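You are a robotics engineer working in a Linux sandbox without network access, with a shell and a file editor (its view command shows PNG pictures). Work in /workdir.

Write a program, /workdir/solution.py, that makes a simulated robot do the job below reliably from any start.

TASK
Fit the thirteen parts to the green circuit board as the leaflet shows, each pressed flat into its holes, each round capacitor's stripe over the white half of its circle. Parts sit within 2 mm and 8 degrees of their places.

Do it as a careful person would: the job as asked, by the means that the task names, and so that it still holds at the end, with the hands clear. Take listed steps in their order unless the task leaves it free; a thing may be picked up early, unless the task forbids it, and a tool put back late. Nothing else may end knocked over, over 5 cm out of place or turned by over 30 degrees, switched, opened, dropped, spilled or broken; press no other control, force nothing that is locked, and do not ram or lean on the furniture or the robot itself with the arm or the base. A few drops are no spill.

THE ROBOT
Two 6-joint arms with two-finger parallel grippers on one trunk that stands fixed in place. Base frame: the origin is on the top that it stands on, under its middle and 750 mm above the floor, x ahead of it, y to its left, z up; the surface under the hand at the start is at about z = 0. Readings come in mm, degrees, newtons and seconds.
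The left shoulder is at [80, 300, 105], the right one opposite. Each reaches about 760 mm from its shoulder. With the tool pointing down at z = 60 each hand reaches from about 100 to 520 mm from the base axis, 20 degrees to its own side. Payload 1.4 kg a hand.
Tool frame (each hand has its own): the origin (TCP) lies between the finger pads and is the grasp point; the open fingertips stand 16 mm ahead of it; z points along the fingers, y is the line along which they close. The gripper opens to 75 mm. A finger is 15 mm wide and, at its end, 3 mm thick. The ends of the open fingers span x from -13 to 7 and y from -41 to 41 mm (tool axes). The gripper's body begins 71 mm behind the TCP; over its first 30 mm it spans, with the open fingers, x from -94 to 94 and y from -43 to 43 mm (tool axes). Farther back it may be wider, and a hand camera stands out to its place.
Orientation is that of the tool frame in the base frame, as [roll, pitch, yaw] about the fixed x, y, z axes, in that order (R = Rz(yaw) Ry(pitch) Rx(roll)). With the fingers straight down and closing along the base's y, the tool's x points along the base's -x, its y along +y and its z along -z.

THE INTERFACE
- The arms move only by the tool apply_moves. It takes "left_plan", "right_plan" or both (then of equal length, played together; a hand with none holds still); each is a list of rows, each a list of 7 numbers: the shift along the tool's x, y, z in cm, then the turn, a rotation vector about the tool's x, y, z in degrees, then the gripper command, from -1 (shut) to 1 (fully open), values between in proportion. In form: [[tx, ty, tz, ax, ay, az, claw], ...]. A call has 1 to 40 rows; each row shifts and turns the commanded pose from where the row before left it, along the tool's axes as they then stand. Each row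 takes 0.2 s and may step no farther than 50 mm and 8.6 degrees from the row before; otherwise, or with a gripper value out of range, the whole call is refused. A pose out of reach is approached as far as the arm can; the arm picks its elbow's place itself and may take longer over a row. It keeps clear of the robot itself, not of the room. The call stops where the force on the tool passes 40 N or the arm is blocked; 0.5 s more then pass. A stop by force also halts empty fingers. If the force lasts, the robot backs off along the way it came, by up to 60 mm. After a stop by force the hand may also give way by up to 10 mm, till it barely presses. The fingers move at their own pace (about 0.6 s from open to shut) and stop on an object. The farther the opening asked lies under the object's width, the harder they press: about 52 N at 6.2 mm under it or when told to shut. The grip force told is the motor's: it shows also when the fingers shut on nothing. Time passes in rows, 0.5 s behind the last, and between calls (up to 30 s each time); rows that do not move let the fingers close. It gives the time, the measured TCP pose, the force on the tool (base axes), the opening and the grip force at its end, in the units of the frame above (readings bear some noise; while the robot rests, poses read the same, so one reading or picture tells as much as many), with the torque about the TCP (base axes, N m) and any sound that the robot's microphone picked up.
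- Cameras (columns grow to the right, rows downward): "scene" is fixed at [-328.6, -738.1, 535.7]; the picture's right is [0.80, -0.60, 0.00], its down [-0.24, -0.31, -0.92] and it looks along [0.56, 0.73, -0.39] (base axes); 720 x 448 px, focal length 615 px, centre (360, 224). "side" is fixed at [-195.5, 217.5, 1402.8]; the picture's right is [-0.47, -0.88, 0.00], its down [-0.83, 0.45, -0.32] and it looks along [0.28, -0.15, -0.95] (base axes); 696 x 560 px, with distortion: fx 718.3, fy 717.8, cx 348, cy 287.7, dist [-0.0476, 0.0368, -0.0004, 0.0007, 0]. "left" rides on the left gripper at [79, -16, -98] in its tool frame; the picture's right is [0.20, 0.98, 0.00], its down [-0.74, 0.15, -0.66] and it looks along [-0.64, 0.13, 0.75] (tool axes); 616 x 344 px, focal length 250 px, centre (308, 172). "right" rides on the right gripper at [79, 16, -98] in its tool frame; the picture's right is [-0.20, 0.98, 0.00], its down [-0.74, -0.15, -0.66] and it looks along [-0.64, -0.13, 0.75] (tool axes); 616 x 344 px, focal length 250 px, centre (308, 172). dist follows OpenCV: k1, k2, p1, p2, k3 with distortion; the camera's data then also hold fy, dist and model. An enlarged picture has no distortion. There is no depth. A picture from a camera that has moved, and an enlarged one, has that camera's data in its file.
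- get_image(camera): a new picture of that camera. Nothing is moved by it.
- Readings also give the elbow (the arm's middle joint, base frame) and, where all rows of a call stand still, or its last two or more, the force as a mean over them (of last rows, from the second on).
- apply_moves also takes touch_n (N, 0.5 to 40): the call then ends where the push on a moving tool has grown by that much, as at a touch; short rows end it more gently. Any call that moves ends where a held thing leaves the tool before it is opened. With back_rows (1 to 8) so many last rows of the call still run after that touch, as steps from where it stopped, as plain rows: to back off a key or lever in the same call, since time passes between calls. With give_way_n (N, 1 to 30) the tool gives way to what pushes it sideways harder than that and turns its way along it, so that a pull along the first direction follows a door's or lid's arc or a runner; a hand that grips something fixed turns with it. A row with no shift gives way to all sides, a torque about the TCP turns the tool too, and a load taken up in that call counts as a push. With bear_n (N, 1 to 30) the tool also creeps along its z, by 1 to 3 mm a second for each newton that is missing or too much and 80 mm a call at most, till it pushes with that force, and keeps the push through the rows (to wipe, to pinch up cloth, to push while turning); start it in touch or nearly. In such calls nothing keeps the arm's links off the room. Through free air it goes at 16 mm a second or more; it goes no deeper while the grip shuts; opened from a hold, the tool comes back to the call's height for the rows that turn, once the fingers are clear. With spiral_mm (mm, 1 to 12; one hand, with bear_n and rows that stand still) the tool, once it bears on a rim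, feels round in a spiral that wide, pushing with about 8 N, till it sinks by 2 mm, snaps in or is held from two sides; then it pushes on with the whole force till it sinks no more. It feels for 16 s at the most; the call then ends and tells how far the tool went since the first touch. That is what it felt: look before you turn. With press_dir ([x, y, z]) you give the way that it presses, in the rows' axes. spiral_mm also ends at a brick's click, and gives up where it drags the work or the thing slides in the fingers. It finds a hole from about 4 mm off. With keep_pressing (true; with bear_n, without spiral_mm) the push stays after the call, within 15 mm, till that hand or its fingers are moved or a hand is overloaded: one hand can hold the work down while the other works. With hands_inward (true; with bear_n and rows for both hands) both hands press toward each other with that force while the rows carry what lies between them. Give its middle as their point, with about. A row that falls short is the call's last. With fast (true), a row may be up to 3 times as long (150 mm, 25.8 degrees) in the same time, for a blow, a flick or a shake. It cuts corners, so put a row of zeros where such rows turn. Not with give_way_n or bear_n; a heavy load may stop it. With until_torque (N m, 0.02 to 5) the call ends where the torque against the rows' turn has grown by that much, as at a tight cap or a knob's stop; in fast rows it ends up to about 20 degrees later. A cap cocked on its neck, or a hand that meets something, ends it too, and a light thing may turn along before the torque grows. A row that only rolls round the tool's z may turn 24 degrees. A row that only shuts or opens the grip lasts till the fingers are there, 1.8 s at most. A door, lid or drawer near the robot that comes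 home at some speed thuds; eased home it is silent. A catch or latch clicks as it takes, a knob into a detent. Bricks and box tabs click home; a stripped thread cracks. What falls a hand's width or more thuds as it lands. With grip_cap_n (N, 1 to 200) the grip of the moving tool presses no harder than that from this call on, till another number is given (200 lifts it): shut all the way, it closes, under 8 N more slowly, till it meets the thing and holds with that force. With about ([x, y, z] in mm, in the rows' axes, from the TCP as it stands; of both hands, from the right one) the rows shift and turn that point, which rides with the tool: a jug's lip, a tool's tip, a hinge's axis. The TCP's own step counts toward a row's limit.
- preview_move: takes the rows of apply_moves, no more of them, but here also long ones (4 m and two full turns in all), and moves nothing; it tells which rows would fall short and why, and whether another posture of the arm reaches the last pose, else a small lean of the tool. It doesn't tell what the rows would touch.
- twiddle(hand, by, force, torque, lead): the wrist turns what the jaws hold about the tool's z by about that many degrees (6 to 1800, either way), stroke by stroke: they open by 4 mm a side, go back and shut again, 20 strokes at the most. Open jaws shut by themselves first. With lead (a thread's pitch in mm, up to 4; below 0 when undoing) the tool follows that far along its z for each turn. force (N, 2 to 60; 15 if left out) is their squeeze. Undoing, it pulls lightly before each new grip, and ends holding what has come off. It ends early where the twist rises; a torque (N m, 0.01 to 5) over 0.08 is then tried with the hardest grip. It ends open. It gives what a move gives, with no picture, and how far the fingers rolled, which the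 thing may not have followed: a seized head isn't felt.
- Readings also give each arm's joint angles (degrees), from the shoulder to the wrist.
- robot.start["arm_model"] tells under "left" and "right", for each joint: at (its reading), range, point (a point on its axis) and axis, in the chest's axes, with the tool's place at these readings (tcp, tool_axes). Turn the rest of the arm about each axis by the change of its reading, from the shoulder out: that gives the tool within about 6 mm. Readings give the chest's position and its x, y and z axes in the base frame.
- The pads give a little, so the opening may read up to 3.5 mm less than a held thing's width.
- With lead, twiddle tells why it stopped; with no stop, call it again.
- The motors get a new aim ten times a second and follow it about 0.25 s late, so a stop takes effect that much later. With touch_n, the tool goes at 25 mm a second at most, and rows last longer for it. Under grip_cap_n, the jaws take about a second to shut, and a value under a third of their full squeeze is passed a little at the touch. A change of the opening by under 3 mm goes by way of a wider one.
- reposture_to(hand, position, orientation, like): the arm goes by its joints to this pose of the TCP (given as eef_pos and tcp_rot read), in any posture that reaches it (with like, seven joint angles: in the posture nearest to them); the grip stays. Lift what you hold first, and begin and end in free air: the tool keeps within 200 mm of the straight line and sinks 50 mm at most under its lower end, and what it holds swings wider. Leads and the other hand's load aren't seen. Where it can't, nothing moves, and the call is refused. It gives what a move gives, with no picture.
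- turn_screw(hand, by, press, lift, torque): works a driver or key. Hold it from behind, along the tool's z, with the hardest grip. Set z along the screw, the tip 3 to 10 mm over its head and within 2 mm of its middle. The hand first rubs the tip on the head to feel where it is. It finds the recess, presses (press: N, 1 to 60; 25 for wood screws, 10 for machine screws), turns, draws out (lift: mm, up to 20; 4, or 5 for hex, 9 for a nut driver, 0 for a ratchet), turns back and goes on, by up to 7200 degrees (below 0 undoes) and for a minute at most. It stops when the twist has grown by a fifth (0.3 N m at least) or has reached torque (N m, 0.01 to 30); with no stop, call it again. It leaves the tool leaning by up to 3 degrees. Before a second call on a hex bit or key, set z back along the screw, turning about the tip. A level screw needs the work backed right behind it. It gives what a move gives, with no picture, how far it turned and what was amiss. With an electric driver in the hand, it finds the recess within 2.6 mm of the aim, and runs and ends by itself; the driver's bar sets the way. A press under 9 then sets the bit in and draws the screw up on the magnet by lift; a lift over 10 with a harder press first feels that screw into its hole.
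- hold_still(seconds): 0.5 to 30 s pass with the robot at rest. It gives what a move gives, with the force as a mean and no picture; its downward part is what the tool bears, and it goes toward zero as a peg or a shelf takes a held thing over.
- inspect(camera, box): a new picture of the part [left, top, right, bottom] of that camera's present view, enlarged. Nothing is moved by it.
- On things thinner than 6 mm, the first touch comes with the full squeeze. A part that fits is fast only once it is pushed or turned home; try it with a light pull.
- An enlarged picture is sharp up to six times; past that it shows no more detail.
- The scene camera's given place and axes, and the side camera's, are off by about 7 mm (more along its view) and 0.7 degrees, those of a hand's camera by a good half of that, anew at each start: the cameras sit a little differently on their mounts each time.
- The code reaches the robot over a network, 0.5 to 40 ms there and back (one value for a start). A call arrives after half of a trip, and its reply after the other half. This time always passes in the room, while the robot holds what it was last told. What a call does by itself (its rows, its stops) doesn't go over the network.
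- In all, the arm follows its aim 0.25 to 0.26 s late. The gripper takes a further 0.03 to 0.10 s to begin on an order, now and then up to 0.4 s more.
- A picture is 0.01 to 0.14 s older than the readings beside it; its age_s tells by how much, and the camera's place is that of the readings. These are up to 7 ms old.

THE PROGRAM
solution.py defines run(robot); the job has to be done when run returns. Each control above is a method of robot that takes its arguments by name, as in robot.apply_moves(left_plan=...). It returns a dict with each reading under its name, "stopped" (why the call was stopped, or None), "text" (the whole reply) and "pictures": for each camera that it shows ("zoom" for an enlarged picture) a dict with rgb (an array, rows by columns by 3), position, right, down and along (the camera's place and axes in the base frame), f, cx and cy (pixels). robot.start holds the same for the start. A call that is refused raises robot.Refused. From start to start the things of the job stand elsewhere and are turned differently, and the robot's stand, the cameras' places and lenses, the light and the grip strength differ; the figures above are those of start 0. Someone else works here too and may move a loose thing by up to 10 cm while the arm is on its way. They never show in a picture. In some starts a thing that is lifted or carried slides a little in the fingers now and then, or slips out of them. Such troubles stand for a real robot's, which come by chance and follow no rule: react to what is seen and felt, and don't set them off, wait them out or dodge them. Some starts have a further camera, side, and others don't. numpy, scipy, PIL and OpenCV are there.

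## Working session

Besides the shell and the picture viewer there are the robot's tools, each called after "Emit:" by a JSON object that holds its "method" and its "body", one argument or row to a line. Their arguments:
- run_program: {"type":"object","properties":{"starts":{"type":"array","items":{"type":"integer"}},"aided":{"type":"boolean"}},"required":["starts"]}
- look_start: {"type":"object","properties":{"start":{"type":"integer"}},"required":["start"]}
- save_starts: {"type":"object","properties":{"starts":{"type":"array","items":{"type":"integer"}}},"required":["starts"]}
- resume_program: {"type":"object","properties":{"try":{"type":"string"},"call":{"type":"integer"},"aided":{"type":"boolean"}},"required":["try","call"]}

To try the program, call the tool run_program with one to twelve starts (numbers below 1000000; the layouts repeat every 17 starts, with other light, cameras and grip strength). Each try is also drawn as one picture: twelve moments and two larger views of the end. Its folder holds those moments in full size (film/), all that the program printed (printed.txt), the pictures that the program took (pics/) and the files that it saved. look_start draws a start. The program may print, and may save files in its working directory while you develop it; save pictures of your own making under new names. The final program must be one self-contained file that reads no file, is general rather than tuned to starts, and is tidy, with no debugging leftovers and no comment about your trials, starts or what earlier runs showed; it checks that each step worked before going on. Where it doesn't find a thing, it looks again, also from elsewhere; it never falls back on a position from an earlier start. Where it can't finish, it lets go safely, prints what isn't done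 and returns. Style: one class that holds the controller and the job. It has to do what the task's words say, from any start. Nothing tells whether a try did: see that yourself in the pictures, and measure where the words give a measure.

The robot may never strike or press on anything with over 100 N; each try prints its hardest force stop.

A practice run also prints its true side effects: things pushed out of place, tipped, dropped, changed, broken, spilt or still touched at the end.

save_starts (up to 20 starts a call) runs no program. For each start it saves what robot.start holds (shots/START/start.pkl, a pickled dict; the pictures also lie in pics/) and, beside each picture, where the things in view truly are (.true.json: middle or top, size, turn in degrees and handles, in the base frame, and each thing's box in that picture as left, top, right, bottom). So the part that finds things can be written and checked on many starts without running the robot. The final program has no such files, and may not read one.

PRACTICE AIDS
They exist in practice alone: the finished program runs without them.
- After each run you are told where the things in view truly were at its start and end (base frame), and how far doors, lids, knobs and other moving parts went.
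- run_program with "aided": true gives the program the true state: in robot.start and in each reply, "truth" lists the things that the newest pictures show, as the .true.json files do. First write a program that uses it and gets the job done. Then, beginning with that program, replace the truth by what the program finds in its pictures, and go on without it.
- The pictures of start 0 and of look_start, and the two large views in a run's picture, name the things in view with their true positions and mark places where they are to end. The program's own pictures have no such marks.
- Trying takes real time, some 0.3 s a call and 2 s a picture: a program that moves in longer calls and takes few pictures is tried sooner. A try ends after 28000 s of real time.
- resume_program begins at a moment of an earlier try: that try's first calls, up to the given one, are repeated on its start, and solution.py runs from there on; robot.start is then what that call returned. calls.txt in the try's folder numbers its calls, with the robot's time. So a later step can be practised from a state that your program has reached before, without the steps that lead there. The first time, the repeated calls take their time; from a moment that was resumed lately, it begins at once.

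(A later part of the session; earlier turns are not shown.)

```bash
cd /workdir && cat src/q_handle.py
```

```text
    # ------------------------------------------------------------ watching a part

    def view_of(self, hand, part, P, margin=12.0):
        model = part.kind.model
        return self.look(hand, carry(P, [model.middle])[0], 2 * (model.radius + margin))

    def regard(self, hand, part, P, covariance, search):
        """A part's pose as a hand's camera shows it, some mm at most from where it should be."""
        view = self.screen(self.view_of(hand, part, P, 8 + search), part, fixtures=True)
        fit = follow_part(part.kind, view, P, covariance, search)
        if not convincing(fit):
            raise Missing(f"the {part.kind.name} is not where it was")
        return fit.pose

    def regard_held(self, hand, part, depth=0.2, view=None):
        """Find how a part lies in the fingers. Its distance from the camera is known to a depth already."""
        kind = part.kind
        view = view or self.view_of(hand, part, self.tool(hand) @ part.grip)
        P = view.tool @ squared(kind, part.grip)
        ray = unit(carry(P, [kind.model.middle])[0] - view.camera[:3, 3])
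        fits = []
        for loose in (1.0, 3.5):
            covariance = doubts(view.tool, np.full(3, 2.0 * loose), (1.5, 5 * loose, 1.5))
            covariance[:3, :3] += (depth ** 2 - 4) * loose ** 2 * np.outer(ray, ray)
            covariance[3:, 3:] += 50 * kind.round * np.outer(P[:3, 2], P[:3, 2])
            fits.append(follow_part(kind, view, P, covariance, 3 * loose))
            if convincing(fits[0], 0.62):
                break
        fit = best_fit(fits)
        if not convincing(fit):
            raise Trouble(f"the {kind.name} doesn't show in the {hand} hand")
        found = fit.pose @ unrolled(kind, fit.pose, P) if part.shown else fit.pose
        part.grip = inv(view.tool) @ found
        return found

    def register(self, view, hiding=(), slid=np.zeros(3)):
        """Set a close view right by the board's print, and with it its arm's pose until that travels on.

        The print may also seem to have slid by some vector.
        """
        seen, fits = screened(self.screen(view), hiding), []
        seen.doubt = 1e-3
        guesses = [self.board] + [shift(slid) @ self.board] * bool(slid.any())
        for stages, guess in product((WIDE, FAR + WIDE), guesses):
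            prior = belief(guess, doubts(guess, (2.5, 2.5, 2.5), (0.3, 0.3, 0.4)))
            fits += filter(None, [refine(self.rimmed_model, guess, [seen], stages + FINE, prior)])
            if fits and fits[-1].support > 0.6:
                break
        fit = max(fits, key=lambda fit: fit.support, default=None)
        if not fit or fit.support < 0.45 or np.linalg.eigvalsh(np.linalg.inv(fit.spread)[:2, :2])[0] < 60:
            raise Trouble("the board's print doesn't show")
        self.arm[view.hand].foot, view.tool, view.camera = self.board @ inv(fit.pose) @ np.array([view.foot, view.tool, view.camera])
        view.doubt = 0.12
        view.screens = [self.fingers(view.hand, view.tool), *view.screens[1:]]
        return fit

    def regard_site(self, hand, part, site, pushing=False):
        """See a held part and the board at once, with the other hand's camera too if that watches: the part's pose and the eye's."""
        model, foot, former = part.kind.model, self.arm[hand].foot, part.grip
        view = self.look(hand, carry(self.tool(hand) @ part.grip, [[0, 0, 4]])[0], 95)
        P = self.regard_held(hand, part, view=self.screen(view))
        self.register(view, [(P, model.body)], (P - site.seat)[:3, 3] * (pushing, pushing, 0))
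        site.crossed = False
        with suppress(Trouble):
            if site.watched:
                self.regard_across(part, view, former)
                site.crossed = True
        if pushing:
            self.arm[hand].foot = foot
        return view.tool @ part.grip, view.camera

    def regard_across(self, part, own, former):
        """Settle how a part lies in the fingers, by a registered view of its own hand's and one of the other hand's."""
        kind, P = part.kind, own.tool @ part.grip
        middle = carry(P, [kind.model.middle])[0]
        side = self.look(OTHER[own.hand], middle - 8 * UP, 105)
        self.register(side, [(P, kind.model.body)])
        views = [self.screen(own), self.screen(side)]
        ray = unit(middle - own.camera[:3, 3])
        covariance = doubts(own.tool, (0.8, 0.8, 0.8), (1.5, 4, 1.5))
        covariance[:3, :3] += 9 * np.outer(ray, ray)
        covariance[3:, 3:] += 25 * kind.round * np.outer(P[:3, 2], P[:3, 2])
        first = follow_part(kind, views[1], P, covariance, 5)
        starts = (first.pose if first else P, FINE[:1]), (own.tool @ former, FINE[:1]), (own.tool @ former, WIDE[1:])
        maps = [cue_maps(view, middle, kind.model.radius + 8) for view in views]
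        fit = best_fit(polish(kind.model, T, views, maps, stages + FINE, belief(P, covariance), np.zeros((2, 2))) for T, stages in starts)
        if not (first and convincing(fit, 0.47)):
            raise Trouble(f"the {kind.name} doesn't show from the side")
        part.grip = inv(own.tool) @ fit.pose @ unrolled(kind, fit.pose, P)

    def lookouts(self, hand, part, seat, count=70):
        """Postures from which the other hand's camera tells best how far from this hand's camera a part at its seat is."""
        other, model, T = OTHER[hand], part.kind.model, seat @ inv(part.grip)
        middle = carry(seat, [model.middle])[0]
        ray = unit(middle - (T @ self.arm[hand].mount)[:3, 3])
        self.width[other] = OPEN
        q, eyes = self.viewpoints(other, corners(25, 25, 10) + middle, 150, 620, (24, 75), 60000, 28.0)
        near = ramp(np.linalg.norm(eyes - middle, axis=1), 800, 230)
        chosen = np.argsort(-near * np.linalg.norm(np.cross(unit(eyes - middle), ray), axis=1) * self.rng.uniform(0.5, 1, len(q)))[:count]
        view = Record(balls=self.shadow(hand, self.solve(hand, T)[0]))
        view.screens = [self.fingers(hand, T)] + [(p.pose, p.kind.model.body) for p in self.parts if p.fitted]
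        lines = carry(self.board, self.print_model.edges[::4, :3])
        lines, worth = lines[np.linalg.norm(lines - middle, axis=1) < 80], []
        for eye in eyes[chosen]:
            view.camera = shift(eye)
            points, along, weight = seen_edges(model, carry(inv(seat), [eye])[0])
            points = carry(seat, points)
            telling = weight * (unit(np.cross(along @ seat[:3, :3].T, points - eye)) @ ray) ** 2 @ unscreened(view, points)
            worth.append(np.tanh(telling / 30) * np.tanh(unscreened(view, lines).sum() * unit(eye - middle)[2] / 50))
        return q[chosen], unit(eyes[chosen] - middle), near[chosen] * worth

    def post_watcher(self, hand, part, site):
        """Bring the other hand's camera to where it shows a held part over its seat, if that can be done."""
        q, outlooks, worth = self.lookouts(hand, part, site.seat)
        for _ in range(min(4, len(q))):
            k = np.argmax(worth)
            worth *= 1 - 0.7 * ramp(outlooks @ outlooks[k], 0.93, 0.99)
            with suppress(NoWay):
                self.travel(OTHER[hand], q[k])
                site.watched = True
                self.regard_site(hand, part, site)
                if site.crossed:
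                    return

    def view_pins(self, hand, part, P, earlier):
        """A view of a held part's pins by the other hand's camera: from in line with them if that can be had, and from a new side."""
        other = OTHER[hand]
        self.width[other] = OPEN
        q, eyes = self.viewpoints(other, carry(P, part.kind.tips), 150, 260, (30, 62), 24000, axes=P[:3, :3] @ TOOL_DOWN)
        outlooks = unit(carry(inv(P), eyes))
        cost = np.linalg.norm(eyes - P[:3, 3], axis=1) + np.abs(q - self.true_joints(other)).max(1)
        cost += 400 * part.kind.round * (ramp(np.abs(outlooks[:, 1]), 0.1, 0.9) + ramp(outlooks[:, 2], -0.68, -0.1))
        for view in earlier:
            cost += 120 * ramp(outlooks @ unit(carry(inv(P), [view.camera[:3, 3]])[0]), 0.96, 0.99)
        for k in np.argsort(cost)[:12:4]:
            with suppress(NoWay):
                self.travel(other, q[k])
                return self.view_of(other, part, P, 18)
        raise NoWay(f"the {other} camera can't get at the {part.kind.name}")

    def present(self, hand, part):
        """Show a held part's pins to the other hand's camera, to learn how it is turned."""
        kind, other = part.kind, OTHER[hand]
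        self.rest(other)
        T, q = self.middle_stances(hand)
        P = T @ part.grip
        away = (P[:, :3, 2] * unit((BASE_X + 60, SIDE[other] * BASE_Y, 330) - P[:, :3, 3])).sum(1)
        k = np.argmin(4 * away + np.abs(q - self.true_joints(hand)).max(1) / 100 + np.abs(P[:, 2, 3] - 150) / 150 + self.ill_fame(hand, T))
        self.goals.append((hand, T[k]))
        self.travel(hand, q[k])
        views = [self.view_of(hand, part, self.tool(hand) @ part.grip)]
        P = self.regard_held(hand, part, view=views[0])
        views.append(self.view_pins(hand, part, P, []))
        views[1].doubt = 2.5
        maps = [cue_maps(view, carry(P, [kind.model.middle])[0], kind.model.radius + 10) for view in views]
        fit = find_pose(kind, views, maps, [P])
        if fit and kind.round:
            fit = settle_roll(kind, fit, views, maps)
        if not convincing(fit):
            raise Trouble(f"the {kind.name} doesn't show to the {other} camera")
        found = fit.pose @ turn(0, 0, self.finer_roll(hand, part, fit.pose, views[1:]) if kind.round else 0)
        part.grip = part.grip @ shift(kind.centre) @ pose((inv(P) @ found)[:3, :3]) @ shift(-kind.centre)
        part.shown = True

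    def finer_roll(self, hand, part, P, views):
        """How far a round part that is held up is rolled from the pose P, by its pins in some views and as many more as it takes."""
        rolls, weights = np.array([(0.0, 0.16 if part.kind.striped else 0.04), pin_roll(part.kind, views[0], P)]).T
        with suppress(NoWay):
            while weights.sum() < 0.9 and len(views) < 4:
                views = views + [self.view_pins(hand, part, P @ turn(0, 0, np.average(rolls, weights=weights)), views)]
                rolls, weights = np.c_[(rolls, weights), pin_roll(part.kind, views[-1], P)]
        return np.average(rolls, weights=weights)

    # ------------------------------------------------------------ taking and letting go

    def lay(self, part, P):
        part.pose, part.block = P, part_block(part.kind, P)

    def holder(self, part):
        return next((hand for hand in HANDS if self.held[hand] is part), None)

    def is_between_fingers(self, hand, kind, grip):
        return abs(self.opening(hand) + 1.2 - grasp_width(kind, inv(grip))) < 3.6

    def check_hold(self, hand):
        """Note where a part has left the fingers, if it has."""
        part = self.held[hand]
        if part and not self.is_between_fingers(hand, part.kind, part.grip):
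            self.held[hand] = None
            if not self.holder(part):
                self.lay(part, self.tool(hand) @ part.grip)
                part.sure = False
            self.set_fingers(hand, self.width[hand] + 6)
            raise Trouble(f"the {part.kind.name} has left the {hand} fingers")

    def grasp(self, hand, part, P):
        """Shut the fingers on a part that is at P."""
        grip, width = squared(part.kind, inv(self.tool(hand)) @ P), self.width[hand]
        try:
            self.set_fingers(hand, 0.0)
            if not self.is_between_fingers(hand, part.kind, grip):
                raise Missing(f"the {hand} fingers missed the {part.kind.name}")
        except Trouble:
            self.set_fingers(hand, width)
            raise
        self.held[hand], self.width[hand] = part, self.opening(hand)
        part.grip, part.block, part.shown, part.strikes = grip, None, False, 0

    def let_go(self, hand, extra):
        """Stop pushing, and open the fingers by so much more than the held part's width."""
        self.relax(hand)
        self.held[hand] = None
        self.set_fingers(hand, self.width[hand] + 1.2 + extra)

    def rise(self, hand, height):
        """Go straight up, or as much that way as the arm can."""
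        T = self.tool(hand)
        inward = unit(((BASE_X, SIDE[hand] * BASE_Y, 0) - T[:3, 3]) * (1, 1, 0))
        goals = pose(None, [share * height * (UP + slant * inward) for slant in (0, 0.3, -0.3, 0.8) for share in (1, 0.7)]) @ T
        self.glide(hand, goals[np.argmax(np.minimum(self.solve(hand, goals)[1], 0))], 9.0)

    def pick(self, part, plan):
        hand, kind = plan.hand, part.kind
        self.rest(OTHER[hand])
        T = part.pose @ plan.grasp
        widths = np.minimum(plan.opening + np.array([0, 5, 10]), OPEN)
        self.width[hand] = roomiest(widths, skin_gaps(np.array([T] * 3), widths, self.blocks(part)))
        back = self.lift_for(hand, T)
        self.approach(hand, self.hover_for(hand, T, back), T)
        covariance = doubts(np.eye(4), (3, 3, 1), (2, 2, 4))
        covariance[3:, 3:] += 100 * kind.round * np.outer(part.pose[:3, 2], part.pose[:3, 2])
        P = self.regard(hand, part, part.pose, covariance, 8)
        T = P @ unrolled(kind, P, part.pose) @ plan.grasp
        self.lay(part, P)
        self.dock(hand, self.hover_for(hand, T, back), T, (2.0, 1.3, 1.2))
        self.grasp(hand, part, P)
        part.handovers = 0
        with suppress(Stopped):
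            self.rise(hand, 30)
        if not self.work_loose(hand, T):
            self.let_go(hand, 7)
            self.lay(part, P)
            self.goals = []
            raise Missing(f"the {kind.name} is stuck")
        self.regard_held(hand, part, 1.2)

    def work_loose(self, hand, T):
        """Whether a part that was grasped at T has come away. One that is stuck in the foam creeps out under a steady pull."""
        def is_free():
            self.check_hold(hand)
            return distance(self.tool(hand), T) > 12

        q = self.solve(hand, T)[0]
        for force in PULLS:
            if is_free():
                return True
            ways = [share * unit(UP - slant * T[:3, 2]) for share in (1, 0.8, 0.6, 0.4) for slant in (0, 1, 4)]
            leads = np.array([push_leads(hand, q, (0, 0, TIP / 2), force * way) for way in ways])
            safe = (distance(self.tool_at(hand, q + leads), T) < 85) & (self.clearance(hand, q + leads) > 3)
            with suppress(Stopped):
                self.strain(hand, q, leads[np.argmax(safe) if safe.any() else -1])
                for _ in range(50):
                    if not is_free():
                        self.reply = self.robot.hold_still(seconds=8)
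                break
        return is_free()

    def drag(self, part, plan):
        """Shove a part along the bench; stop where it catches on something."""
        hand = plan.hand
        self.rest(OTHER[hand])
        self.width[hand] = 0.0
        hover = self.hover_for(hand, plan.start, self.lift_for(hand, plan.start))
        self.approach(hand, hover, plan.start)
        self.failures.append((hand, plan.start))
        self.dock(hand, hover, plan.start, (2.5, 2.5, 2.0))
        part.sure = False
        for T in blend(plan.start, plan.end, np.linspace(0, 1, int(distance(plan.start, plan.end) / 20) + 2)[1:]):
            self.glide(hand, T, 4.0)
            if distance(self.tool(hand), T) > 12:
                break
        self.lay(part, shift(plan.step + (self.tool(hand) - plan.end)[:3, 3] * (1, 1, 0)) @ part.pose)
        self.glide(hand, shift(4 * UP - 4 * unit(plan.step)) @ self.tool(hand))
        self.rise(hand, 40)

    def hand_over(self, giver, part, plan):
        taker, kind = OTHER[giver], part.kind
        self.rest(taker)
        grip = part.grip
        self.goals.append((giver, self.tool_at(giver, plan.joints)))
        self.travel(giver, plan.joints)
        P = self.regard_held(giver, part)
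        if distance(grip, part.grip) > 1.5 or angle_between(grip, part.grip) > 12:
            return
        widths = np.minimum(grasp_width(kind, plan.taken) + np.array([12, 18, 24]), OPEN)
        way_in = part.grip @ plan.taken @ pose(None, [(0, 0, -back) for back in (0, 10, 20)])
        room = [hand_gaps(giver, self.width[giver], taker, width, way_in) for width in widths]
        self.width[taker] = roomiest(widths, np.min(np.divide(room, [[1], [3]]), axis=(1, 2)))
        self.approach(taker, P @ plan.taken @ shift(0, 0, -48), P @ plan.taken)
        covariance = doubts(np.eye(4), (2.5, 2.5, 2.5), (1.5, 1.5, 1.5))
        seen = self.regard(taker, part, P, covariance, 9)
        self.glide(taker, seen @ unrolled(kind, seen, P) @ plan.taken @ shift(0, 0, -24))
        seen = self.regard(taker, part, P, covariance, 9)
        T = seen @ unrolled(kind, seen, P) @ plan.taken
        self.dock(taker, self.hover_for(taker, T, -28 * T[:3, 2]), T, (1.2, 1.2, 1.2))
        self.grasp(taker, part, seen)
        self.let_go(giver, 12)
        self.glide(taker, self.tool(taker) @ shift(0, 0, -45), 8.0)
        part.handovers += 1
        self.check_hold(taker)
        self.regard_held(taker, part, 1.2)

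    def put_down(self, hand, part, count=3000):
        """Lay a held part on a free spot of the bench, as near to a resting pose as the grip allows."""
        kind = part.kind
        spots = self.rng.uniform((100, -450, 0), (420, 450, 0), (count, 3))
        R = axis_rot(2, self.rng.uniform(0, 360, count)) @ TOOL_DOWN @ axis_rot(1, self.rng.uniform(-40, 40, count))
        T = pose(R, spots - R @ carry(part.grip, [kind.centre])[0])
        part_low = carry(T @ part.grip, np.r_[kind.body, kind.tips])[..., 2].min(1)
        low = np.minimum(part_low, carry(T, finger_skin(round(self.width[hand]))[:, :3])[..., 2].min(1) - 1)
        T[:, 2, 3] -= low
        P = T @ part.grip
        tilt = np.degrees(np.arccos(np.clip(P[:, 2, :3] @ kind.rests[:, 2, :3].T, -1, 1))).min(1)
        cost = self.spot_cost(part, spots) + tilt / 10 + (part_low - low) / 4 + np.abs(spots[:, 1]) / 120
        cost += self.pose_cost(hand, part, shift(0, 0, 3) @ T, np.full(count, self.width[hand] + 12))
        cost[floor_heights(self.fixtures, spots) > 0] = np.inf
        k = np.argmin(cost)
        if not np.isfinite(cost[k]):
            raise Trouble(f"no free spot for the {kind.name}")
        self.rest(OTHER[hand])
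        self.approach(hand, shift(0, 0, 35) @ T[k], T[k])
        self.glide(hand, shift(0, 0, -2) @ T[k], 6.0)
        self.let_go(hand, 12)
        self.lay(part, P[k])
        part.sure = False
        self.rise(hand, 45)

    # ------------------------------------------------------------ fitting a held part

    def landing(self, hand, part, seat, q):
        """How far the shoulder must turn from true joint angles to lower the pins to the board, the pace of that, and their miss."""
        def tips(q):
            return carry(inv(seat) @ self.tool_at(hand, q) @ part.grip, part.kind.tips)

        sink = (tips(q) - tips(q + SHOULDER))[:, 2].mean()
        way = tips(q)[:, 2].min() / sink
        return Record(way=way, sink=sink, miss=np.linalg.norm((tips(q + SHOULDER * way) - part.kind.tips)[:, :2], axis=1).max())

    def line_up(self, hand, part, site, doubt):
        """Poise the pins so that the shoulder alone can lower them into their holes.

        Joints stick and slip on small moves, so the hand comes in anew until it lands well. Gives the shoulder's way to go.
        """
        seat, askew = site.seat @ doubt, None
        for attempt in range(14):
            q = self.solve(hand, seat @ shift(0, 0, PIN_LENGTH) @ inv(part.grip))[0]
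            poised = self.tool_at(hand, q - SHOULDER * 4.5 / self.landing(hand, part, seat, q).sink)
            askew = inv(poised) @ self.hover_for(hand, poised, 9 * UP) if askew is None else askew
            self.glide(hand, poised @ askew)
            self.glide(hand, poised, 5.0, site.bias)
            tolerance = 0.45 + 0.05 * attempt
            site.bias = np.clip(site.bias + max(0.7 - 0.1 * attempt, 0.35) * self.joint_miss(hand, poised), -1.5, 1.5)
            if self.landing(hand, part, seat, self.true_joints(hand)).miss < tolerance + 0.15:
                self.regard_site(hand, part, site)
            landing = self.landing(hand, part, seat, self.true_joints(hand))
            if landing.miss < tolerance + 0.1:
                break
        return landing.way + 2.0 / landing.sink

    def press(self, hand, T, point, force):
        """Push down with a point of the tool frame, by a force once the tool is at T, or as hard as the arm gets to."""
        q = self.solve(hand, T)[0]
        with suppress(Stopped):
            self.strain(hand, q, push_leads(hand, q, point, -force * UP))

    def push_home(self, hand, part, site):
        """Press harder and harder while the pins are seen to go in; True if the part snaps home or looks it."""
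        for force in PUSHES:
            self.press(hand, site.seat @ inv(part.grip), part.grip[:3, 3], force)
            if part.fast:
                if force > PUSHES[0]:
                    return True
                continue
            P, eye = self.regard_site(hand, part, site, True)
            state = seating(part.kind, site.seat, P, eye, 0.3 if site.crossed else 3.0)
            if not (state.entered if force == PUSHES[0] else state.deep):
                return False
        return state.home

    def insert(self, hand, part):
        kind = part.kind
        slot = part.slot @ kind.symmetries[np.argmin(self.slot_costs(hand, part, inv(part.grip)[None]))]
        site = Record(seat=self.board @ slot, watched=False, crossed=False, bias=np.zeros(6))
        self.rest(OTHER[hand])
        self.approach(hand, shift(0, 0, 45) @ site.seat @ inv(part.grip), site.seat @ inv(part.grip))
        self.regard_site(hand, part, site)
        for attempt in range(8):
            self.resume(hand, after=40)
            self.glide(hand, shift(0, 0, 16) @ site.seat @ inv(part.grip), 7.0)
            self.check_hold(hand)
            self.regard_site(hand, part, site)
            if not site.crossed and attempt % 3 == 0:
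                self.post_watcher(hand, part, site)
            way = self.line_up(hand, part, site, shift(*self.rng.normal(size=2) * (0.35 if site.crossed else 0.8) * (attempt > 2), 0))
            start, part.fast = self.aimed_joints(hand), False
            way += (self.joints(hand) - start + friction_lag(hand, start)) @ SHOULDER
            self.follow(hand, start + SHOULDER * np.linspace(0, way, 5)[1:, None])
            if self.push_home(hand, part, site):
                return self.release(hand, part, slot)
            self.relax(hand)
            self.rise(hand, 14)
        self.rise(hand, 25)
        part.shown = False
        raise Trouble(f"the {kind.name} did not go into its holes")

    def release(self, hand, part, slot):
        """Let go of a part that sits in its holes, and get clear of it."""
        T, width = self.tool(hand), self.width[hand] + 6
        spare = skin_gaps(T[None], width, [p.block for p in self.parts if p.block])[0]
        self.lay(part, self.board @ slot)
        part.seat, part.fitted, part.sure = slot, True, False
        self.goals = []
        self.let_go(hand, 5 + np.clip(2 * (spare - 2), 0, 6))
        self.rise(hand, 12 + carry(part.pose, part.kind.body)[:, 2].max() - carry(T, [[0, 0, TIP]])[0, 2])

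    def tamp(self, part, count=300):
        """Press with shut fingertips on a part that sits in its place but was not heard to snap home, or to stay so."""
        tip, top = np.array([TIP_MIDDLE, 0, TIP]), carry(part.pose, [2 * part.kind.centre])[0]
        leans, yaws = (axis_rot(2, self.rng.uniform(0, 360, count)) for _ in range(2))
        T = pose(rot(leans[:, :, 0] * self.rng.uniform(0, 25, (count, 1))) @ yaws @ TOOL_DOWN, top) @ shift(-tip)
        costs = np.array([self.pose_cost(hand, part, T, np.zeros(count)) for hand in HANDS])
        if np.isfinite(costs.min()):
            which, k = np.unravel_index(np.argmin(costs), costs.shape)
            hand, poised = HANDS[which], shift(0, 0, 5) @ T[k]
            self.rest(OTHER[hand])
            self.width[hand] = 0.0
            hover = self.hover_for(hand, poised, 20 * UP)
            self.approach(hand, hover, T[k])
            with suppress(Trouble):
                self.register(self.look(hand, top - 15 * UP, 120))
            self.dock(hand, hover, poised, (1.2, 1.2, 2.0))
            self.glide(hand, T[k], 3.0)
            self.press(hand, T[k], tip, PUSHES[1])
            self.relax(hand)
            part.fast, part.sure = True, False
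            self.rise(hand, 30)
        else:
            part.fast = True

    def measure(self, part):
        """How a part stands against its place on the board, as seen from two sides; None if it doesn't show there."""
        kind, seat = part.kind, self.board @ part.seat
        middle = carry(seat, [kind.model.middle])[0]
        views = self.two_views(middle, 100)
        for view in views:
            self.register(view)
        views = [self.screen(view, part) for view in views]
        maps = [cue_maps(view, middle, kind.model.radius + 8) for view in views]
        prior, slides = belief(seat, doubts(seat, (2, 2, 3), (5, 5, 8))), np.zeros((len(views), 2))
        fit = best_fit(polish(kind.model, seat @ shift(0, 0, lift), views, maps, stages + FINE, prior, slides)
                       for lift, stages in ((0, FINE[:1]), (0, WIDE), (PIN_LENGTH, WIDE)))
        if fit and kind.striped:
            fit = settle_roll(kind, fit, views, maps)
        if not convincing(fit):
            return None
        return inv(seat) @ fit.pose @ (np.eye(4) if kind.striped else unrolled(kind, fit.pose, seat))

    def verify(self, part):
        """Count a part as loose again unless one of two looks shows it flat and straight in its place."""
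        findings = []
        for _ in range(2):
            found = self.measure(part)
            if found is not None:
                findings.append(found)
                if sits_well(found):
                    part.sure = True
                    return
        part.sure = bool(findings) or part.fast
        if findings or not part.fast:
            part.fitted = False
            self.lay(part, self.board @ part.seat @ findings[-1] if findings else part.pose)
            raise Trouble(f"the {part.kind.name} doesn't sit well")
```

```bash
cd /workdir && cat src/r_job.py src/p_plan.py src/i_grasps.py
```

```text
    # ------------------------------------------------------------ the job

    def take(self, part):
        """Pick a loose part up, or shove it to where that is easier."""
        plan = self.plan_pick(part, part.pose)
        on_board = covered(self.fixtures[2], part.pose[:3, 3])
        shove = None if on_board or (plan and plan.cost < HOPELESS) else self.plan_drag(part)
        if shove:
            self.drag(part, shove)
        elif plan:
            self.pick(part, plan)
        else:
            raise Missing(f"no hand can take the {part.kind.name}")

    def bring(self, hand, part):
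        """Take a held part one step on toward its place."""
        grasp = inv(part.grip)[None]
        direct = self.slot_costs(hand, part, grasp).min() + hold_cost(part.kind, grasp)[0].clip(0, 5)
        handover = self.plan_handover(hand, part, grasp, np.zeros(1)) if direct > 4 and part.handovers < 2 else None
        if part.strikes > 3:
            self.put_down(hand, part)
        elif handover and handover.cost + 2 * part.handovers < direct:
            self.hand_over(hand, part, handover)
        elif not np.isfinite(direct):
            self.put_down(hand, part)
        elif not part.shown and (part.kind.round or part.strikes >= 1):
            self.present(hand, part)
        else:
            self.insert(hand, part)

    def find_again(self, part):
        self.forget(part)
        spot = carry(part.pose, [part.kind.centre])[0]
        fit = self.examine(spot, [part.kind], 8.0)
        if fit:
            self.take_in(fit)
        else:
            self.survey(spot)
            self.comb_board(spot, 90)

    def advance(self, part):
        hand = self.holder(part)
        if hand:
            self.bring(hand, part)
        elif part.fitted and part.sure:
            self.tamp(part)
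        elif part.fitted:
            self.verify(part)
        elif part.sure:
            self.take(part)
        else:
            self.find_again(part)

    def recover(self):
        """After a step went wrong: see what the hands still hold, and get them clear."""
        self.failures += self.goals
        for hand in sorted(HANDS, key=lambda hand: bool(self.held[hand])):
            with suppress(Trouble):
                self.check_hold(hand)
            with suppress(Trouble):
                if not self.held[hand] and distance(self.tool(hand), self.tool(OTHER[hand])) < 60:
                    self.glide(hand, self.tool(hand) @ shift(0, 0, -35))
                elif self.height(hand, self.true_joints(hand)) < CRUISE - 10:
                    self.rise(hand, 40)

    def occupant(self, slot):
        return next((part for part in self.parts if part.fitted and distance(part.slot, slot) < 1), None)

    def is_done(self, slot):
        part = self.occupant(slot)
        return bool(part) and part.sure and part.fast

    def fit_step(self, name, slot):
        """Fit one part of a kind to a place and see that it sits there; False if that fails again and again."""
        self.failures, patience = [], 60.0
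        while patience > 0:
            if self.is_done(slot):
                return True
            self.goals, part = [], self.occupant(slot)
            loose = (part for part in self.parts if part.kind.name == name and not part.fitted)
            part = part or min(loose, key=lambda part: (not self.holder(part), distance(part.pose, self.board @ slot)), default=None)
            patience -= 1 if part else 15
            try:
                if part:
                    part.slot = slot
                    self.advance(part)
                else:
                    self.survey()
                    if patience < 40:
                        self.comb_board(self.board[:3, 3], np.inf)
            except Trouble as trouble:
                self.report(trouble)
                if part and self.holder(part):
                    part.strikes += 0.4 if isinstance(trouble, NoWay) else 1
                elif part and isinstance(trouble, Missing):
                    part.sure = False
                self.recover()
        return False

    def report(self, trouble):
        print(f"{self.reply['time_s']:.0f} s: {trouble}")

    def persist(self, action, *arguments):
        """Do something, with up to two more tries; False if none works."""
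        for _ in range(3):
            self.goals = []
            try:
                action(*arguments)
                return True
            except Trouble as trouble:
                self.report(trouble)
                self.recover()
        return False

    def prepare(self):
        self.find_board()
        for hand in HANDS:
            self.calibrate(hand)
            self.white[hand] = grey_tint(self.look(hand).rgb)
        self.fixtures = fixture_blocks(self.board)

    def empty_hands(self):
        for hand in HANDS:
            if self.held[hand]:
                self.put_down(hand, self.held[hand])

    def go_over(self, steps):
        """See to it that each of some places has its part, fast and seen to sit well; False if there was nothing to do."""
        todo = [(name, slot) for name, slot in steps if not self.is_done(slot)]
        for name, slot in todo:
            self.fit_step(name, slot)
            self.persist(self.empty_hands)
        return bool(todo)

    def work(self):
        steps = [(name, shift(u, v, 0)) for name, u, v in STEPS]
        if self.persist(self.withdraw) and self.persist(self.prepare):
            for step in steps:
                self.go_over([earlier for earlier in steps if self.occupant(earlier[1])] + [step])
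            for part in self.parts:
                part.sure = False
            for _ in range(4):
                if not self.go_over(steps):
                    break
        for hand in HANDS:
            self.persist(self.rest, hand)
        undone = [name for name, slot in steps if not self.occupant(slot)]
        print("Not fitted: " + ", ".join(undone) if undone else "All parts are fitted.")


def run(robot):
    BoardFitter(robot).work()

    # ------------------------------------------------------------ choosing grasps

    def ill_fame(self, hand, T):
        """A cost for tool poses near those at which a hand has failed."""
        return sum(4 * ramp(distance(T, P), 25, 3) * ramp(angle_between(T, P), 40, 5) for by, P in self.failures if by == hand)

    def pose_cost(self, hand, part, T, widths):
        """How awkward tool poses are for a hand that comes down to them with these openings."""
        (q, above), room = self.solve(hand, np.stack([T, shift(0, 0, 35) @ T]))
        cost = 2 * shortfall(room.min(0), 3, 14) + 5 * (1 + T[:, 2, 2])
        cost += self.ill_fame(hand, T)
        k = np.flatnonzero(np.isfinite(cost))
        if len(k):
            spot = T[k, :3, 3].mean(0)
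            blocks = [b for b in self.blocks(part) if gaps(as_balls(spot[None]), [b], 150.0) < 150]
            cost[k] += 0.5 * shortfall(skin_gaps(T[k], widths[k], blocks), 0.3, 1.2)
            k = np.flatnonzero(np.isfinite(cost))
            cost[k] += 3 * shortfall(skin_gaps(shift(0, 0, 4) @ T[k], widths[k], blocks), 0.8, 4.5)
            k = np.flatnonzero(np.isfinite(cost))
        if len(k):
            balls = arm_balls(hand, self.arm[hand].foot, q[k], np.r_[hand_balls(hand), finger_balls(35)])
            cost[k] += 2 * shortfall(self.room_around(balls[:, :-14], self.blocks(part), self.body(OTHER[hand], REST)), 4, 20)
            cost[k] += 4 * shortfall(self.guard_room(hand, np.stack([q[k], above[k]])).min(0), 1, 16)
        return cost

    def pick_grasps(self, hand, part, P):
        """The grasps by which a hand can take a part that lies at P, their costs and their openings."""
        G = grasps(part.kind, P, 45)
        G = G[(carry(P @ G, [[TIP_MIDDLE, 0, TIP]])[:, 0, 2] > 0) & (self.solve(hand, P @ G)[1] > 3)]
        cost = hold_cost(part.kind, G)
        G, cost = G[np.isfinite(cost)], cost[np.isfinite(cost)]
        widths = grasp_width(part.kind, G)
        wide, narrow = (self.pose_cost(hand, part, P @ G, widths + extra) + extra_cost for extra, extra_cost in ((14, 0), (7, 1)))
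        return Record(poses=G, cost=cost + np.minimum(wide, narrow), openings=widths + np.where(wide <= narrow, 14, 7))

    def slot_costs(self, hand, part, G):
        """For each way round that a part may sit in its place, how awkward grasps are there."""
        costs = []
        for way in part.kind.symmetries:
            T = self.board @ part.slot @ way @ G
            lean = 4 * shortfall(-T[:, 2, 2], np.cos(np.radians(36)), np.cos(np.radians(12)))
            costs.append(lean + self.pose_cost(hand, part, T, grasp_width(part.kind, G) + 5))
        return np.array(costs)

    def slot_grasps(self, hand, part):
        """A choice of the grasps with which a hand can fit a part, and their costs."""
        G = grasps(part.kind, np.eye(4), 31)
        G = G[(np.abs(G[:, 2, 1]) < 0.01) & (carry(G, [[TIP_MIDDLE, 0, TIP]])[:, 0, 2] > 3)]
        cost = 1.5 * hold_cost(part.kind, G)
        G, cost = G[np.isfinite(cost)], cost[np.isfinite(cost)]
        cost += self.slot_costs(hand, part, G).min(0)
        k = np.argsort(cost)[:min(400, np.isfinite(cost).sum())]
        return G[k], cost[k]

    def pair_cost(self, giver, kind, given, taken):
        """How tight it is for the other hand to take a part by these grasps while the giver holds it by one."""
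        D, cost = inv(given) @ taken, np.zeros(len(taken))
        own, widths = grasp_width(kind, given), grasp_width(kind, taken)
        for width in np.unique(widths):
            k, least = np.flatnonzero(widths == width), np.full(len(taken), np.inf)
            for open_own, open_other, back in ((0, 0, 0), (0, 12, 0), (12, 0, 0), (0, 12, 14), (12, 0, 14)):
                if len(k):
                    fingers, bodies = hand_gaps(giver, own + open_own, OTHER[giver], width + open_other, D[k] @ shift(0, 0, -back))
                    least[k] = np.minimum(least[k], np.minimum(fingers, bodies / 4))
                    k = k[least[k] > 0.8]
            cost[widths == width] = 5 * shortfall(least[widths == width], 0.8, 4.0)
        return cost

    def stance(self, hand, q):
        return arm_balls(hand, self.arm[hand].foot, q, np.r_[finger_balls(40), hand_balls(hand)])

    def air_blocks(self):
        return self.fixed + self.walls + [block(np.eye(4), 2000, 2000, (0, 40))]

    def middle_stances(self, hand):
        """Free tool poses of a hand in the air between the arms, and their joint angles."""
        if hand not in self.stances:
            T = pose(Rotation.random(60000, random_state=0).as_matrix(), self.rng.uniform((170, -190, 80), (330, 190, 260), (60000, 3)))
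            q, room = self.solve(hand, T)
            T, q = T[room > 8], q[room > 8]
            free = self.room_around(self.stance(hand, q), self.air_blocks(), self.body(OTHER[hand], REST)) > 22
            free &= guard_gap(q) > 25
            self.stances[hand] = T[free], q[free]
        return self.stances[hand]

    def meeting(self, giver, D):
        """The giver's joint angles at which the other hand best reaches the pose D in the giver's tool frame, or None."""
        taker = OTHER[giver]
        T, q = self.middle_stances(giver)
        other, room = self.solve(taker, T @ D)
        T, q, other, room = T[room > 8], q[room > 8], other[room > 8], room[room > 8]
        if not len(T):
            return None
        room = np.minimum(room, self.solve(taker, T @ D @ shift(0, 0, -50))[1])
        one, two = self.stance(giver, q), self.stance(taker, other)
        apart = np.minimum(self.room_around(two, self.air_blocks(), one[:, :LINKS]), ball_gaps(one, two[:, :LINKS]) - 20)
        apart = np.minimum(apart, guard_gap(other) - 10)
        over_board = (np.abs(carry(inv(self.board), T[:, :3, 3])[:, :2]) < np.add(BOARD_HALF, 25)).all(1)
        cost = shortfall(room, 6, 22) + shortfall(apart, 6, 30) + T[:, 2, 3] / 150 + 0.3 * over_board
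        cost += self.ill_fame(giver, T)
        return q[np.argmin(cost)] if np.isfinite(cost.min()) else None

    def plan_handover(self, giver, part, given, given_cost):
        """The best pair of one of the giver's grasps and a grasp with which the other hand can fit the part, or None."""
        taken, taken_cost = self.slot_grasps(OTHER[giver], part)
        if not (len(taken) and len(given)):
            return None
        costs, unpaired = taken_cost + given_cost[:, None], np.ones(len(given), bool)
        for _ in range(len(given) + 25):
            a, b = np.unravel_index(np.argmin(costs + 0.3 * unpaired[:, None]), costs.shape)
            if not np.isfinite(costs[a, b]):
                break
            if unpaired[a]:
                costs[a] += self.pair_cost(giver, part.kind, given[a], taken)
                unpaired[a] = False
                continue
            joints = self.meeting(giver, inv(given[a]) @ taken[b])
            if joints is not None:
                return Record(cost=costs[a, b] + 2, given=a, taken=taken[b], joints=joints)
            costs[np.ix_(angle_between(given, given[a]) < 5, angle_between(taken, taken[b]) < 5)] = np.inf
        return None

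    def plan_pick(self, part, P):
        """The best way to take a part that lies at P: to fit it at once, to hand it over, or only to move it."""
        options = {hand: self.pick_grasps(hand, part, P) for hand in HANDS}
        options = {hand: option for hand, option in options.items() if np.isfinite(option.cost).any()}
        plans = []

        def offer(hand, k, cost):
            plans.append(Record(cost=cost, hand=hand, grasp=options[hand].poses[k], opening=options[hand].openings[k]))

        for hand, option in options.items():
            k = np.argsort(option.cost)[:1500]
            direct = option.cost[k] + self.slot_costs(hand, part, option.poses[k]).min(0)
            offer(hand, k[np.argmin(direct)], direct.min())
            offer(hand, k[0], option.cost[k[0]] + DETOUR)
        for hand, option in options.items():
            if min(plan.cost for plan in plans) > option.cost.min() + 3:
                k = varied(option.poses, option.cost, 70)
                handover = self.plan_handover(hand, part, option.poses[k], option.cost[k])
                if handover:
                    offer(hand, k[handover.given], handover.cost)
        return min(plans, key=lambda plan: plan.cost, default=None)

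    def spot_cost(self, part, spots):
        """How awkward it would be to take a part from some spots on the bench."""
        around = [b for b in self.blocks(part) if b.pose[2, 3] + b.half[2] > 3]
        balls = np.c_[spots[:, :2], np.tile([8.0, 0.0], (len(spots), 1))][:, None]
        room = np.minimum(gaps(balls, around, 90.0), rod_gaps(np.abs(balls), GUARD_STAND) - 15) - part.kind.model.radius
        reach = np.hypot(spots[:, 0] - BASE_X, np.abs(spots[:, 1]) - BASE_Y)
        return 8 * ramp(room, 55, -10) ** 2 + 12 * ramp(reach, 380, 620) + 3 * ramp(reach, 190, 110)

    def plan_drag(self, part, count=2500):
        """The best way to shove a part to a better spot with shut fingertips, or None."""
        points = carry(part.pose, np.r_[part.kind.body, part.kind.tips])
        centre, floor = carry(part.pose, [part.kind.centre])[0], points[:, 2].min()
        points[:, 2] = np.maximum(points[:, 2], floor + 4)
        ways = (self.board[:3, :3] @ axis_rot(2, np.arange(0, 360, 10)))[:, :, 0]
        steps = ways[:, None] * np.arange(0, 81, 10)[:, None]
        around = [b for b in self.blocks(part) if b.pose[2, 3] + b.half[2] > floor + 4]
        free = gaps(as_balls(points + steps[:, :, None]), around)
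        open_way = np.logical_and.accumulate(free >= min(free[0, 0] - 0.8, 2.0), axis=1)
        costs = self.spot_cost(part, (centre + steps).reshape(-1, 3)).reshape(free.shape) + np.linalg.norm(steps, axis=-1) / 60
        costs = np.where(open_way, costs, np.inf)[:, 2:]
        k = np.flatnonzero(np.isfinite(costs.min(1)))
        if not len(k):
            return None
        k = k[self.rng.integers(len(k), size=count)]
        behind = ((centre - points) @ ways[k].T).max(0) + self.rng.uniform(4, 30, count)
        tips = np.c_[centre[:2] - ways[k, :2] * behind[:, None], floor + self.rng.uniform(3, 8, count)]
        leans, yaws = (axis_rot(2, self.rng.uniform(0, 360, count)) for _ in range(2))
        R = rot(leans[:, :, 0] * self.rng.uniform(0, 55, (count, 1))) @ yaws @ TOOL_DOWN
        T, step = pose(R, tips) @ shift(-TIP_MIDDLE, 0, -TIP), steps[k, 2 + costs[k].argmin(1)]
        ends = pose(None, step + ways[k] * np.maximum(behind - part.kind.size.max() / 2, 0)[:, None]) @ T
        base = costs[k].min(1) + behind / 12 + shortfall(skin_gaps(T, 0, [part.block]), 2.0, 3.5)
        plans, shut = [], np.zeros(count)
        for hand in HANDS:
            cost = base + (self.pose_cost(hand, part, T, shut) + self.pose_cost(hand, part, ends, shut)) / 2
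            best = np.argmin(cost)
            plans.append(Record(cost=cost[best], hand=hand, start=T[best], end=ends[best], step=step[best]))
        return min((plan for plan in plans if np.isfinite(plan.cost)), key=lambda plan: plan.cost, default=None)


# ---------------------------------------------------------------- grasps, as tool poses in a part's frame

TIP = FINGER[0, 0]
TIP_MIDDLE = FINGER[0, 1:3].mean()


def grasp_width(kind, G):
    return np.full(G.shape[:-2], kind.size[0]) if kind.round else kind.size[np.argmax(np.abs(G[..., :3, 1]), -1)]


def grasps(kind, P, lean):
    """The grasps of a part at the pose P in which the tool leans by so many degrees at most."""
    up = P[2, :3]
    azimuths = np.degrees(np.arctan2(up[1], up[0])) + np.arange(0, 360, 15) if kind.round else np.arange(0, 360, 90)
    R = (axis_rot(2, azimuths - 90)[:, None] @ TOOL_DOWN @ axis_rot(1, np.arange(-180, 180, 10))).reshape(-1, 3, 3)
    R = R[(R[:, :, 2] @ up < -np.cos(np.radians(lean))) & (np.abs(R[:, :, 1] @ up) < (0.3 if kind.round else 0.55))]
    k, side, depth = (a.ravel() for a in np.meshgrid(np.arange(len(R)), np.arange(-14, 15, 2.0), (7, 8.5, 10, 11.5, 13, 16, 20)))
    near = ((kind.body - kind.centre) @ R)[..., 2].min(1)
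    G = pose(R[k], kind.centre + np.einsum("nij,nj->ni", R[k], np.c_[side - TIP_MIDDLE, 0 * side, near[k] + depth - TIP]))
    return G[(np.abs(G[:, 2, 2]) < 0.7) | (np.abs(side) <= 4 + depth * np.abs(G[:, 2, 0]))]


def pad_cover(kind, G):
    """The area (mm2) by which a finger's pad lies on the part, and how far that area's middle is off the part's axis."""
    steps = (np.arange(12) + 0.5) / 12
    across = unit(np.cross(G[:, :3, 1], UP))
    breadth = np.full(len(G), 5.0) if kind.round else np.abs(across) @ kind.size
    a, z = (m.ravel() for m in np.meshgrid(steps - 0.5, steps * kind.size[2]))
    spots = (across * breadth[:, None])[:, None] * a[:, None] + UP * z[:, None]
    x, _, z = np.moveaxis((spots - G[:, None, :3, 3]) @ G[:, :3, :3], -1, 0)
    inside = np.minimum.reduce([TIP - z, z + 8, FINGER[0, 2] - x, (x - np.interp(-z, -FINGER[:, 0], FINGER[:, 1])) * 0.7])
    under = ramp(inside, -0.5, 2.0)
    return under.mean(1) * breadth * kind.size[2] * (2 if kind.round else 1), under @ a * breadth / np.maximum(under.sum(1), 1e-6)


def shortfall(value, least, good):
    """A cost that is 0 from a good value on, 1 at the least value and endless below it."""
    return np.where(value < least, np.inf, ramp(value, good, least) ** 2)


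def hold_cost(kind, G):
    """How poorly grasps hold a part."""
    area, off = np.concatenate([pad_cover(kind, some) for some in batches(G, 500)], axis=1)
    volume = kind.size.prod()
    return 3 * shortfall(area, max(16, volume / 700), 12 * volume ** (1 / 3) - 90) + (off / (1.5 if kind.round else 7)) ** 2


def squared(kind, grip):
    """A part's pose in the tool frame once the pads have centred it and laid themselves flat on it."""
    R = grip[:3, :3]
    normal = unit(R[:, :2] @ R[1, :2]) if kind.round else R[:, np.argmax(np.abs(R[1]))]
    centre = carry(grip, [kind.centre])[0]
    R = rot(np.degrees(np.arcsin(np.cross(normal * np.sign(normal[1]), (0, 1, 0))))) @ R
    return pose(R, centre * (1, 0, 1) - R @ kind.centre)


def part_block(kind, T):
    half = kind.size / 2
    return block(T, half[0], half[1], (0, kind.size[2]), kind.round)


def skin_gaps(T, widths, blocks):
    """How far the fingers, at each pose and opening, stay from the blocks."""
    least, widths = np.empty(len(T)), np.round(widths + np.zeros(len(T)))
    for width in np.unique(widths):
        least[widths == width] = np.concatenate([gaps(place_balls(some, finger_skin(width)), blocks, 12.0) for some in batches(T[widths == width], 500)])
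    return least


def hand_gaps(one, one_width, two, two_width, D):
    """The gap between two grippers' fingers and that between their bodies, with the second at poses D in the first's frame."""
    least = []
    for width, other, T in ((one_width, two_width, D), (two_width, one_width, inv(D))):
        pack, skin = finger_screen(round(float(width))), finger_skin(round(float(other)))
        points = carry(T, skin[skin[:, 2] > -25, :3]).reshape(-1, 3).T.astype(np.float32)
        heights = [(planes[:, :3] @ points + planes[:, 3:]).max(0) for planes in np.split(pack.planes, pack.first[1:])]
        least.append(np.min(heights, axis=0).reshape(len(D), -1).min(1))
    rear = [finger_balls(width)[finger_balls(width)[:, 2] < -30] for width in (one_width, two_width)]
    bodies = ball_gaps(np.r_[hand_balls(one), rear[0]], place_balls(D, np.r_[hand_balls(two), rear[1]]))
    return np.minimum(*least), bodies


def roomiest(widths, room):
    """The widest of some openings that leaves the fingers enough room, or else the most."""
    return float(widths[np.argmax(np.minimum(room, 5.5) + 0.01 * widths)])


def varied(G, cost, count):
    """The cheapest grasps that differ from each other by more than a small shift along the fingers."""
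    order, chosen = np.argsort(cost)[:np.isfinite(cost).sum()], []
    while len(order) and len(chosen) < count:
        chosen.append(order[0])
        apart = carry(inv(G[order[0]]), G[order, :3, 3]) / (1.0, 1.0, 4.0)
        order = order[(np.linalg.norm(apart, axis=1) > 1.5) | (angle_between(G[order], G[order[0]]) > 12)]
    return np.array(chosen, int)


def unrolled(kind, P, former):
    """The turn about its own axis that takes a round part's frame from P back to its former roll."""
    return turn(0, 0, rotvec(inv(P) @ former)[2] * kind.round)


def seating(kind, seat, P, eye, unsure):
    """How a held part that is pushed against its seat stands there; its distance from the eye is unsure by so much."""
    E = inv(seat) @ P
    ray = unit(E[:3, 3] - (inv(seat) @ eye)[:3, 3])
    moved = carry(E, kind.tips) - kind.tips + np.linspace(-unsure, unsure, 41)[:, None, None] * ray
    stray, height = np.linalg.norm(moved[..., :2].mean(1), axis=-1), moved[..., 2].mean(1)
    tilt = np.degrees(np.arccos(min(E[2, 2], 1.0)))
    return Record(entered=((stray < 0.9) & (height < 3.6)).any(), deep=((stray < 0.9) & (height < 2.0)).any(),
                  home=(stray < 0.9).any() and (height < 0.8).all() and tilt < 4)


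def sits_well(found):
    """Whether a part that has this pose against its seat is flat on the board and straight in its place."""
    turned = rotvec(found)
    return np.hypot(*found[:2, 3]) < 1.5 and found[2, 3] < 1.2 and np.hypot(*turned[:2]) < 4.5 and abs(turned[2]) < 5.5
```

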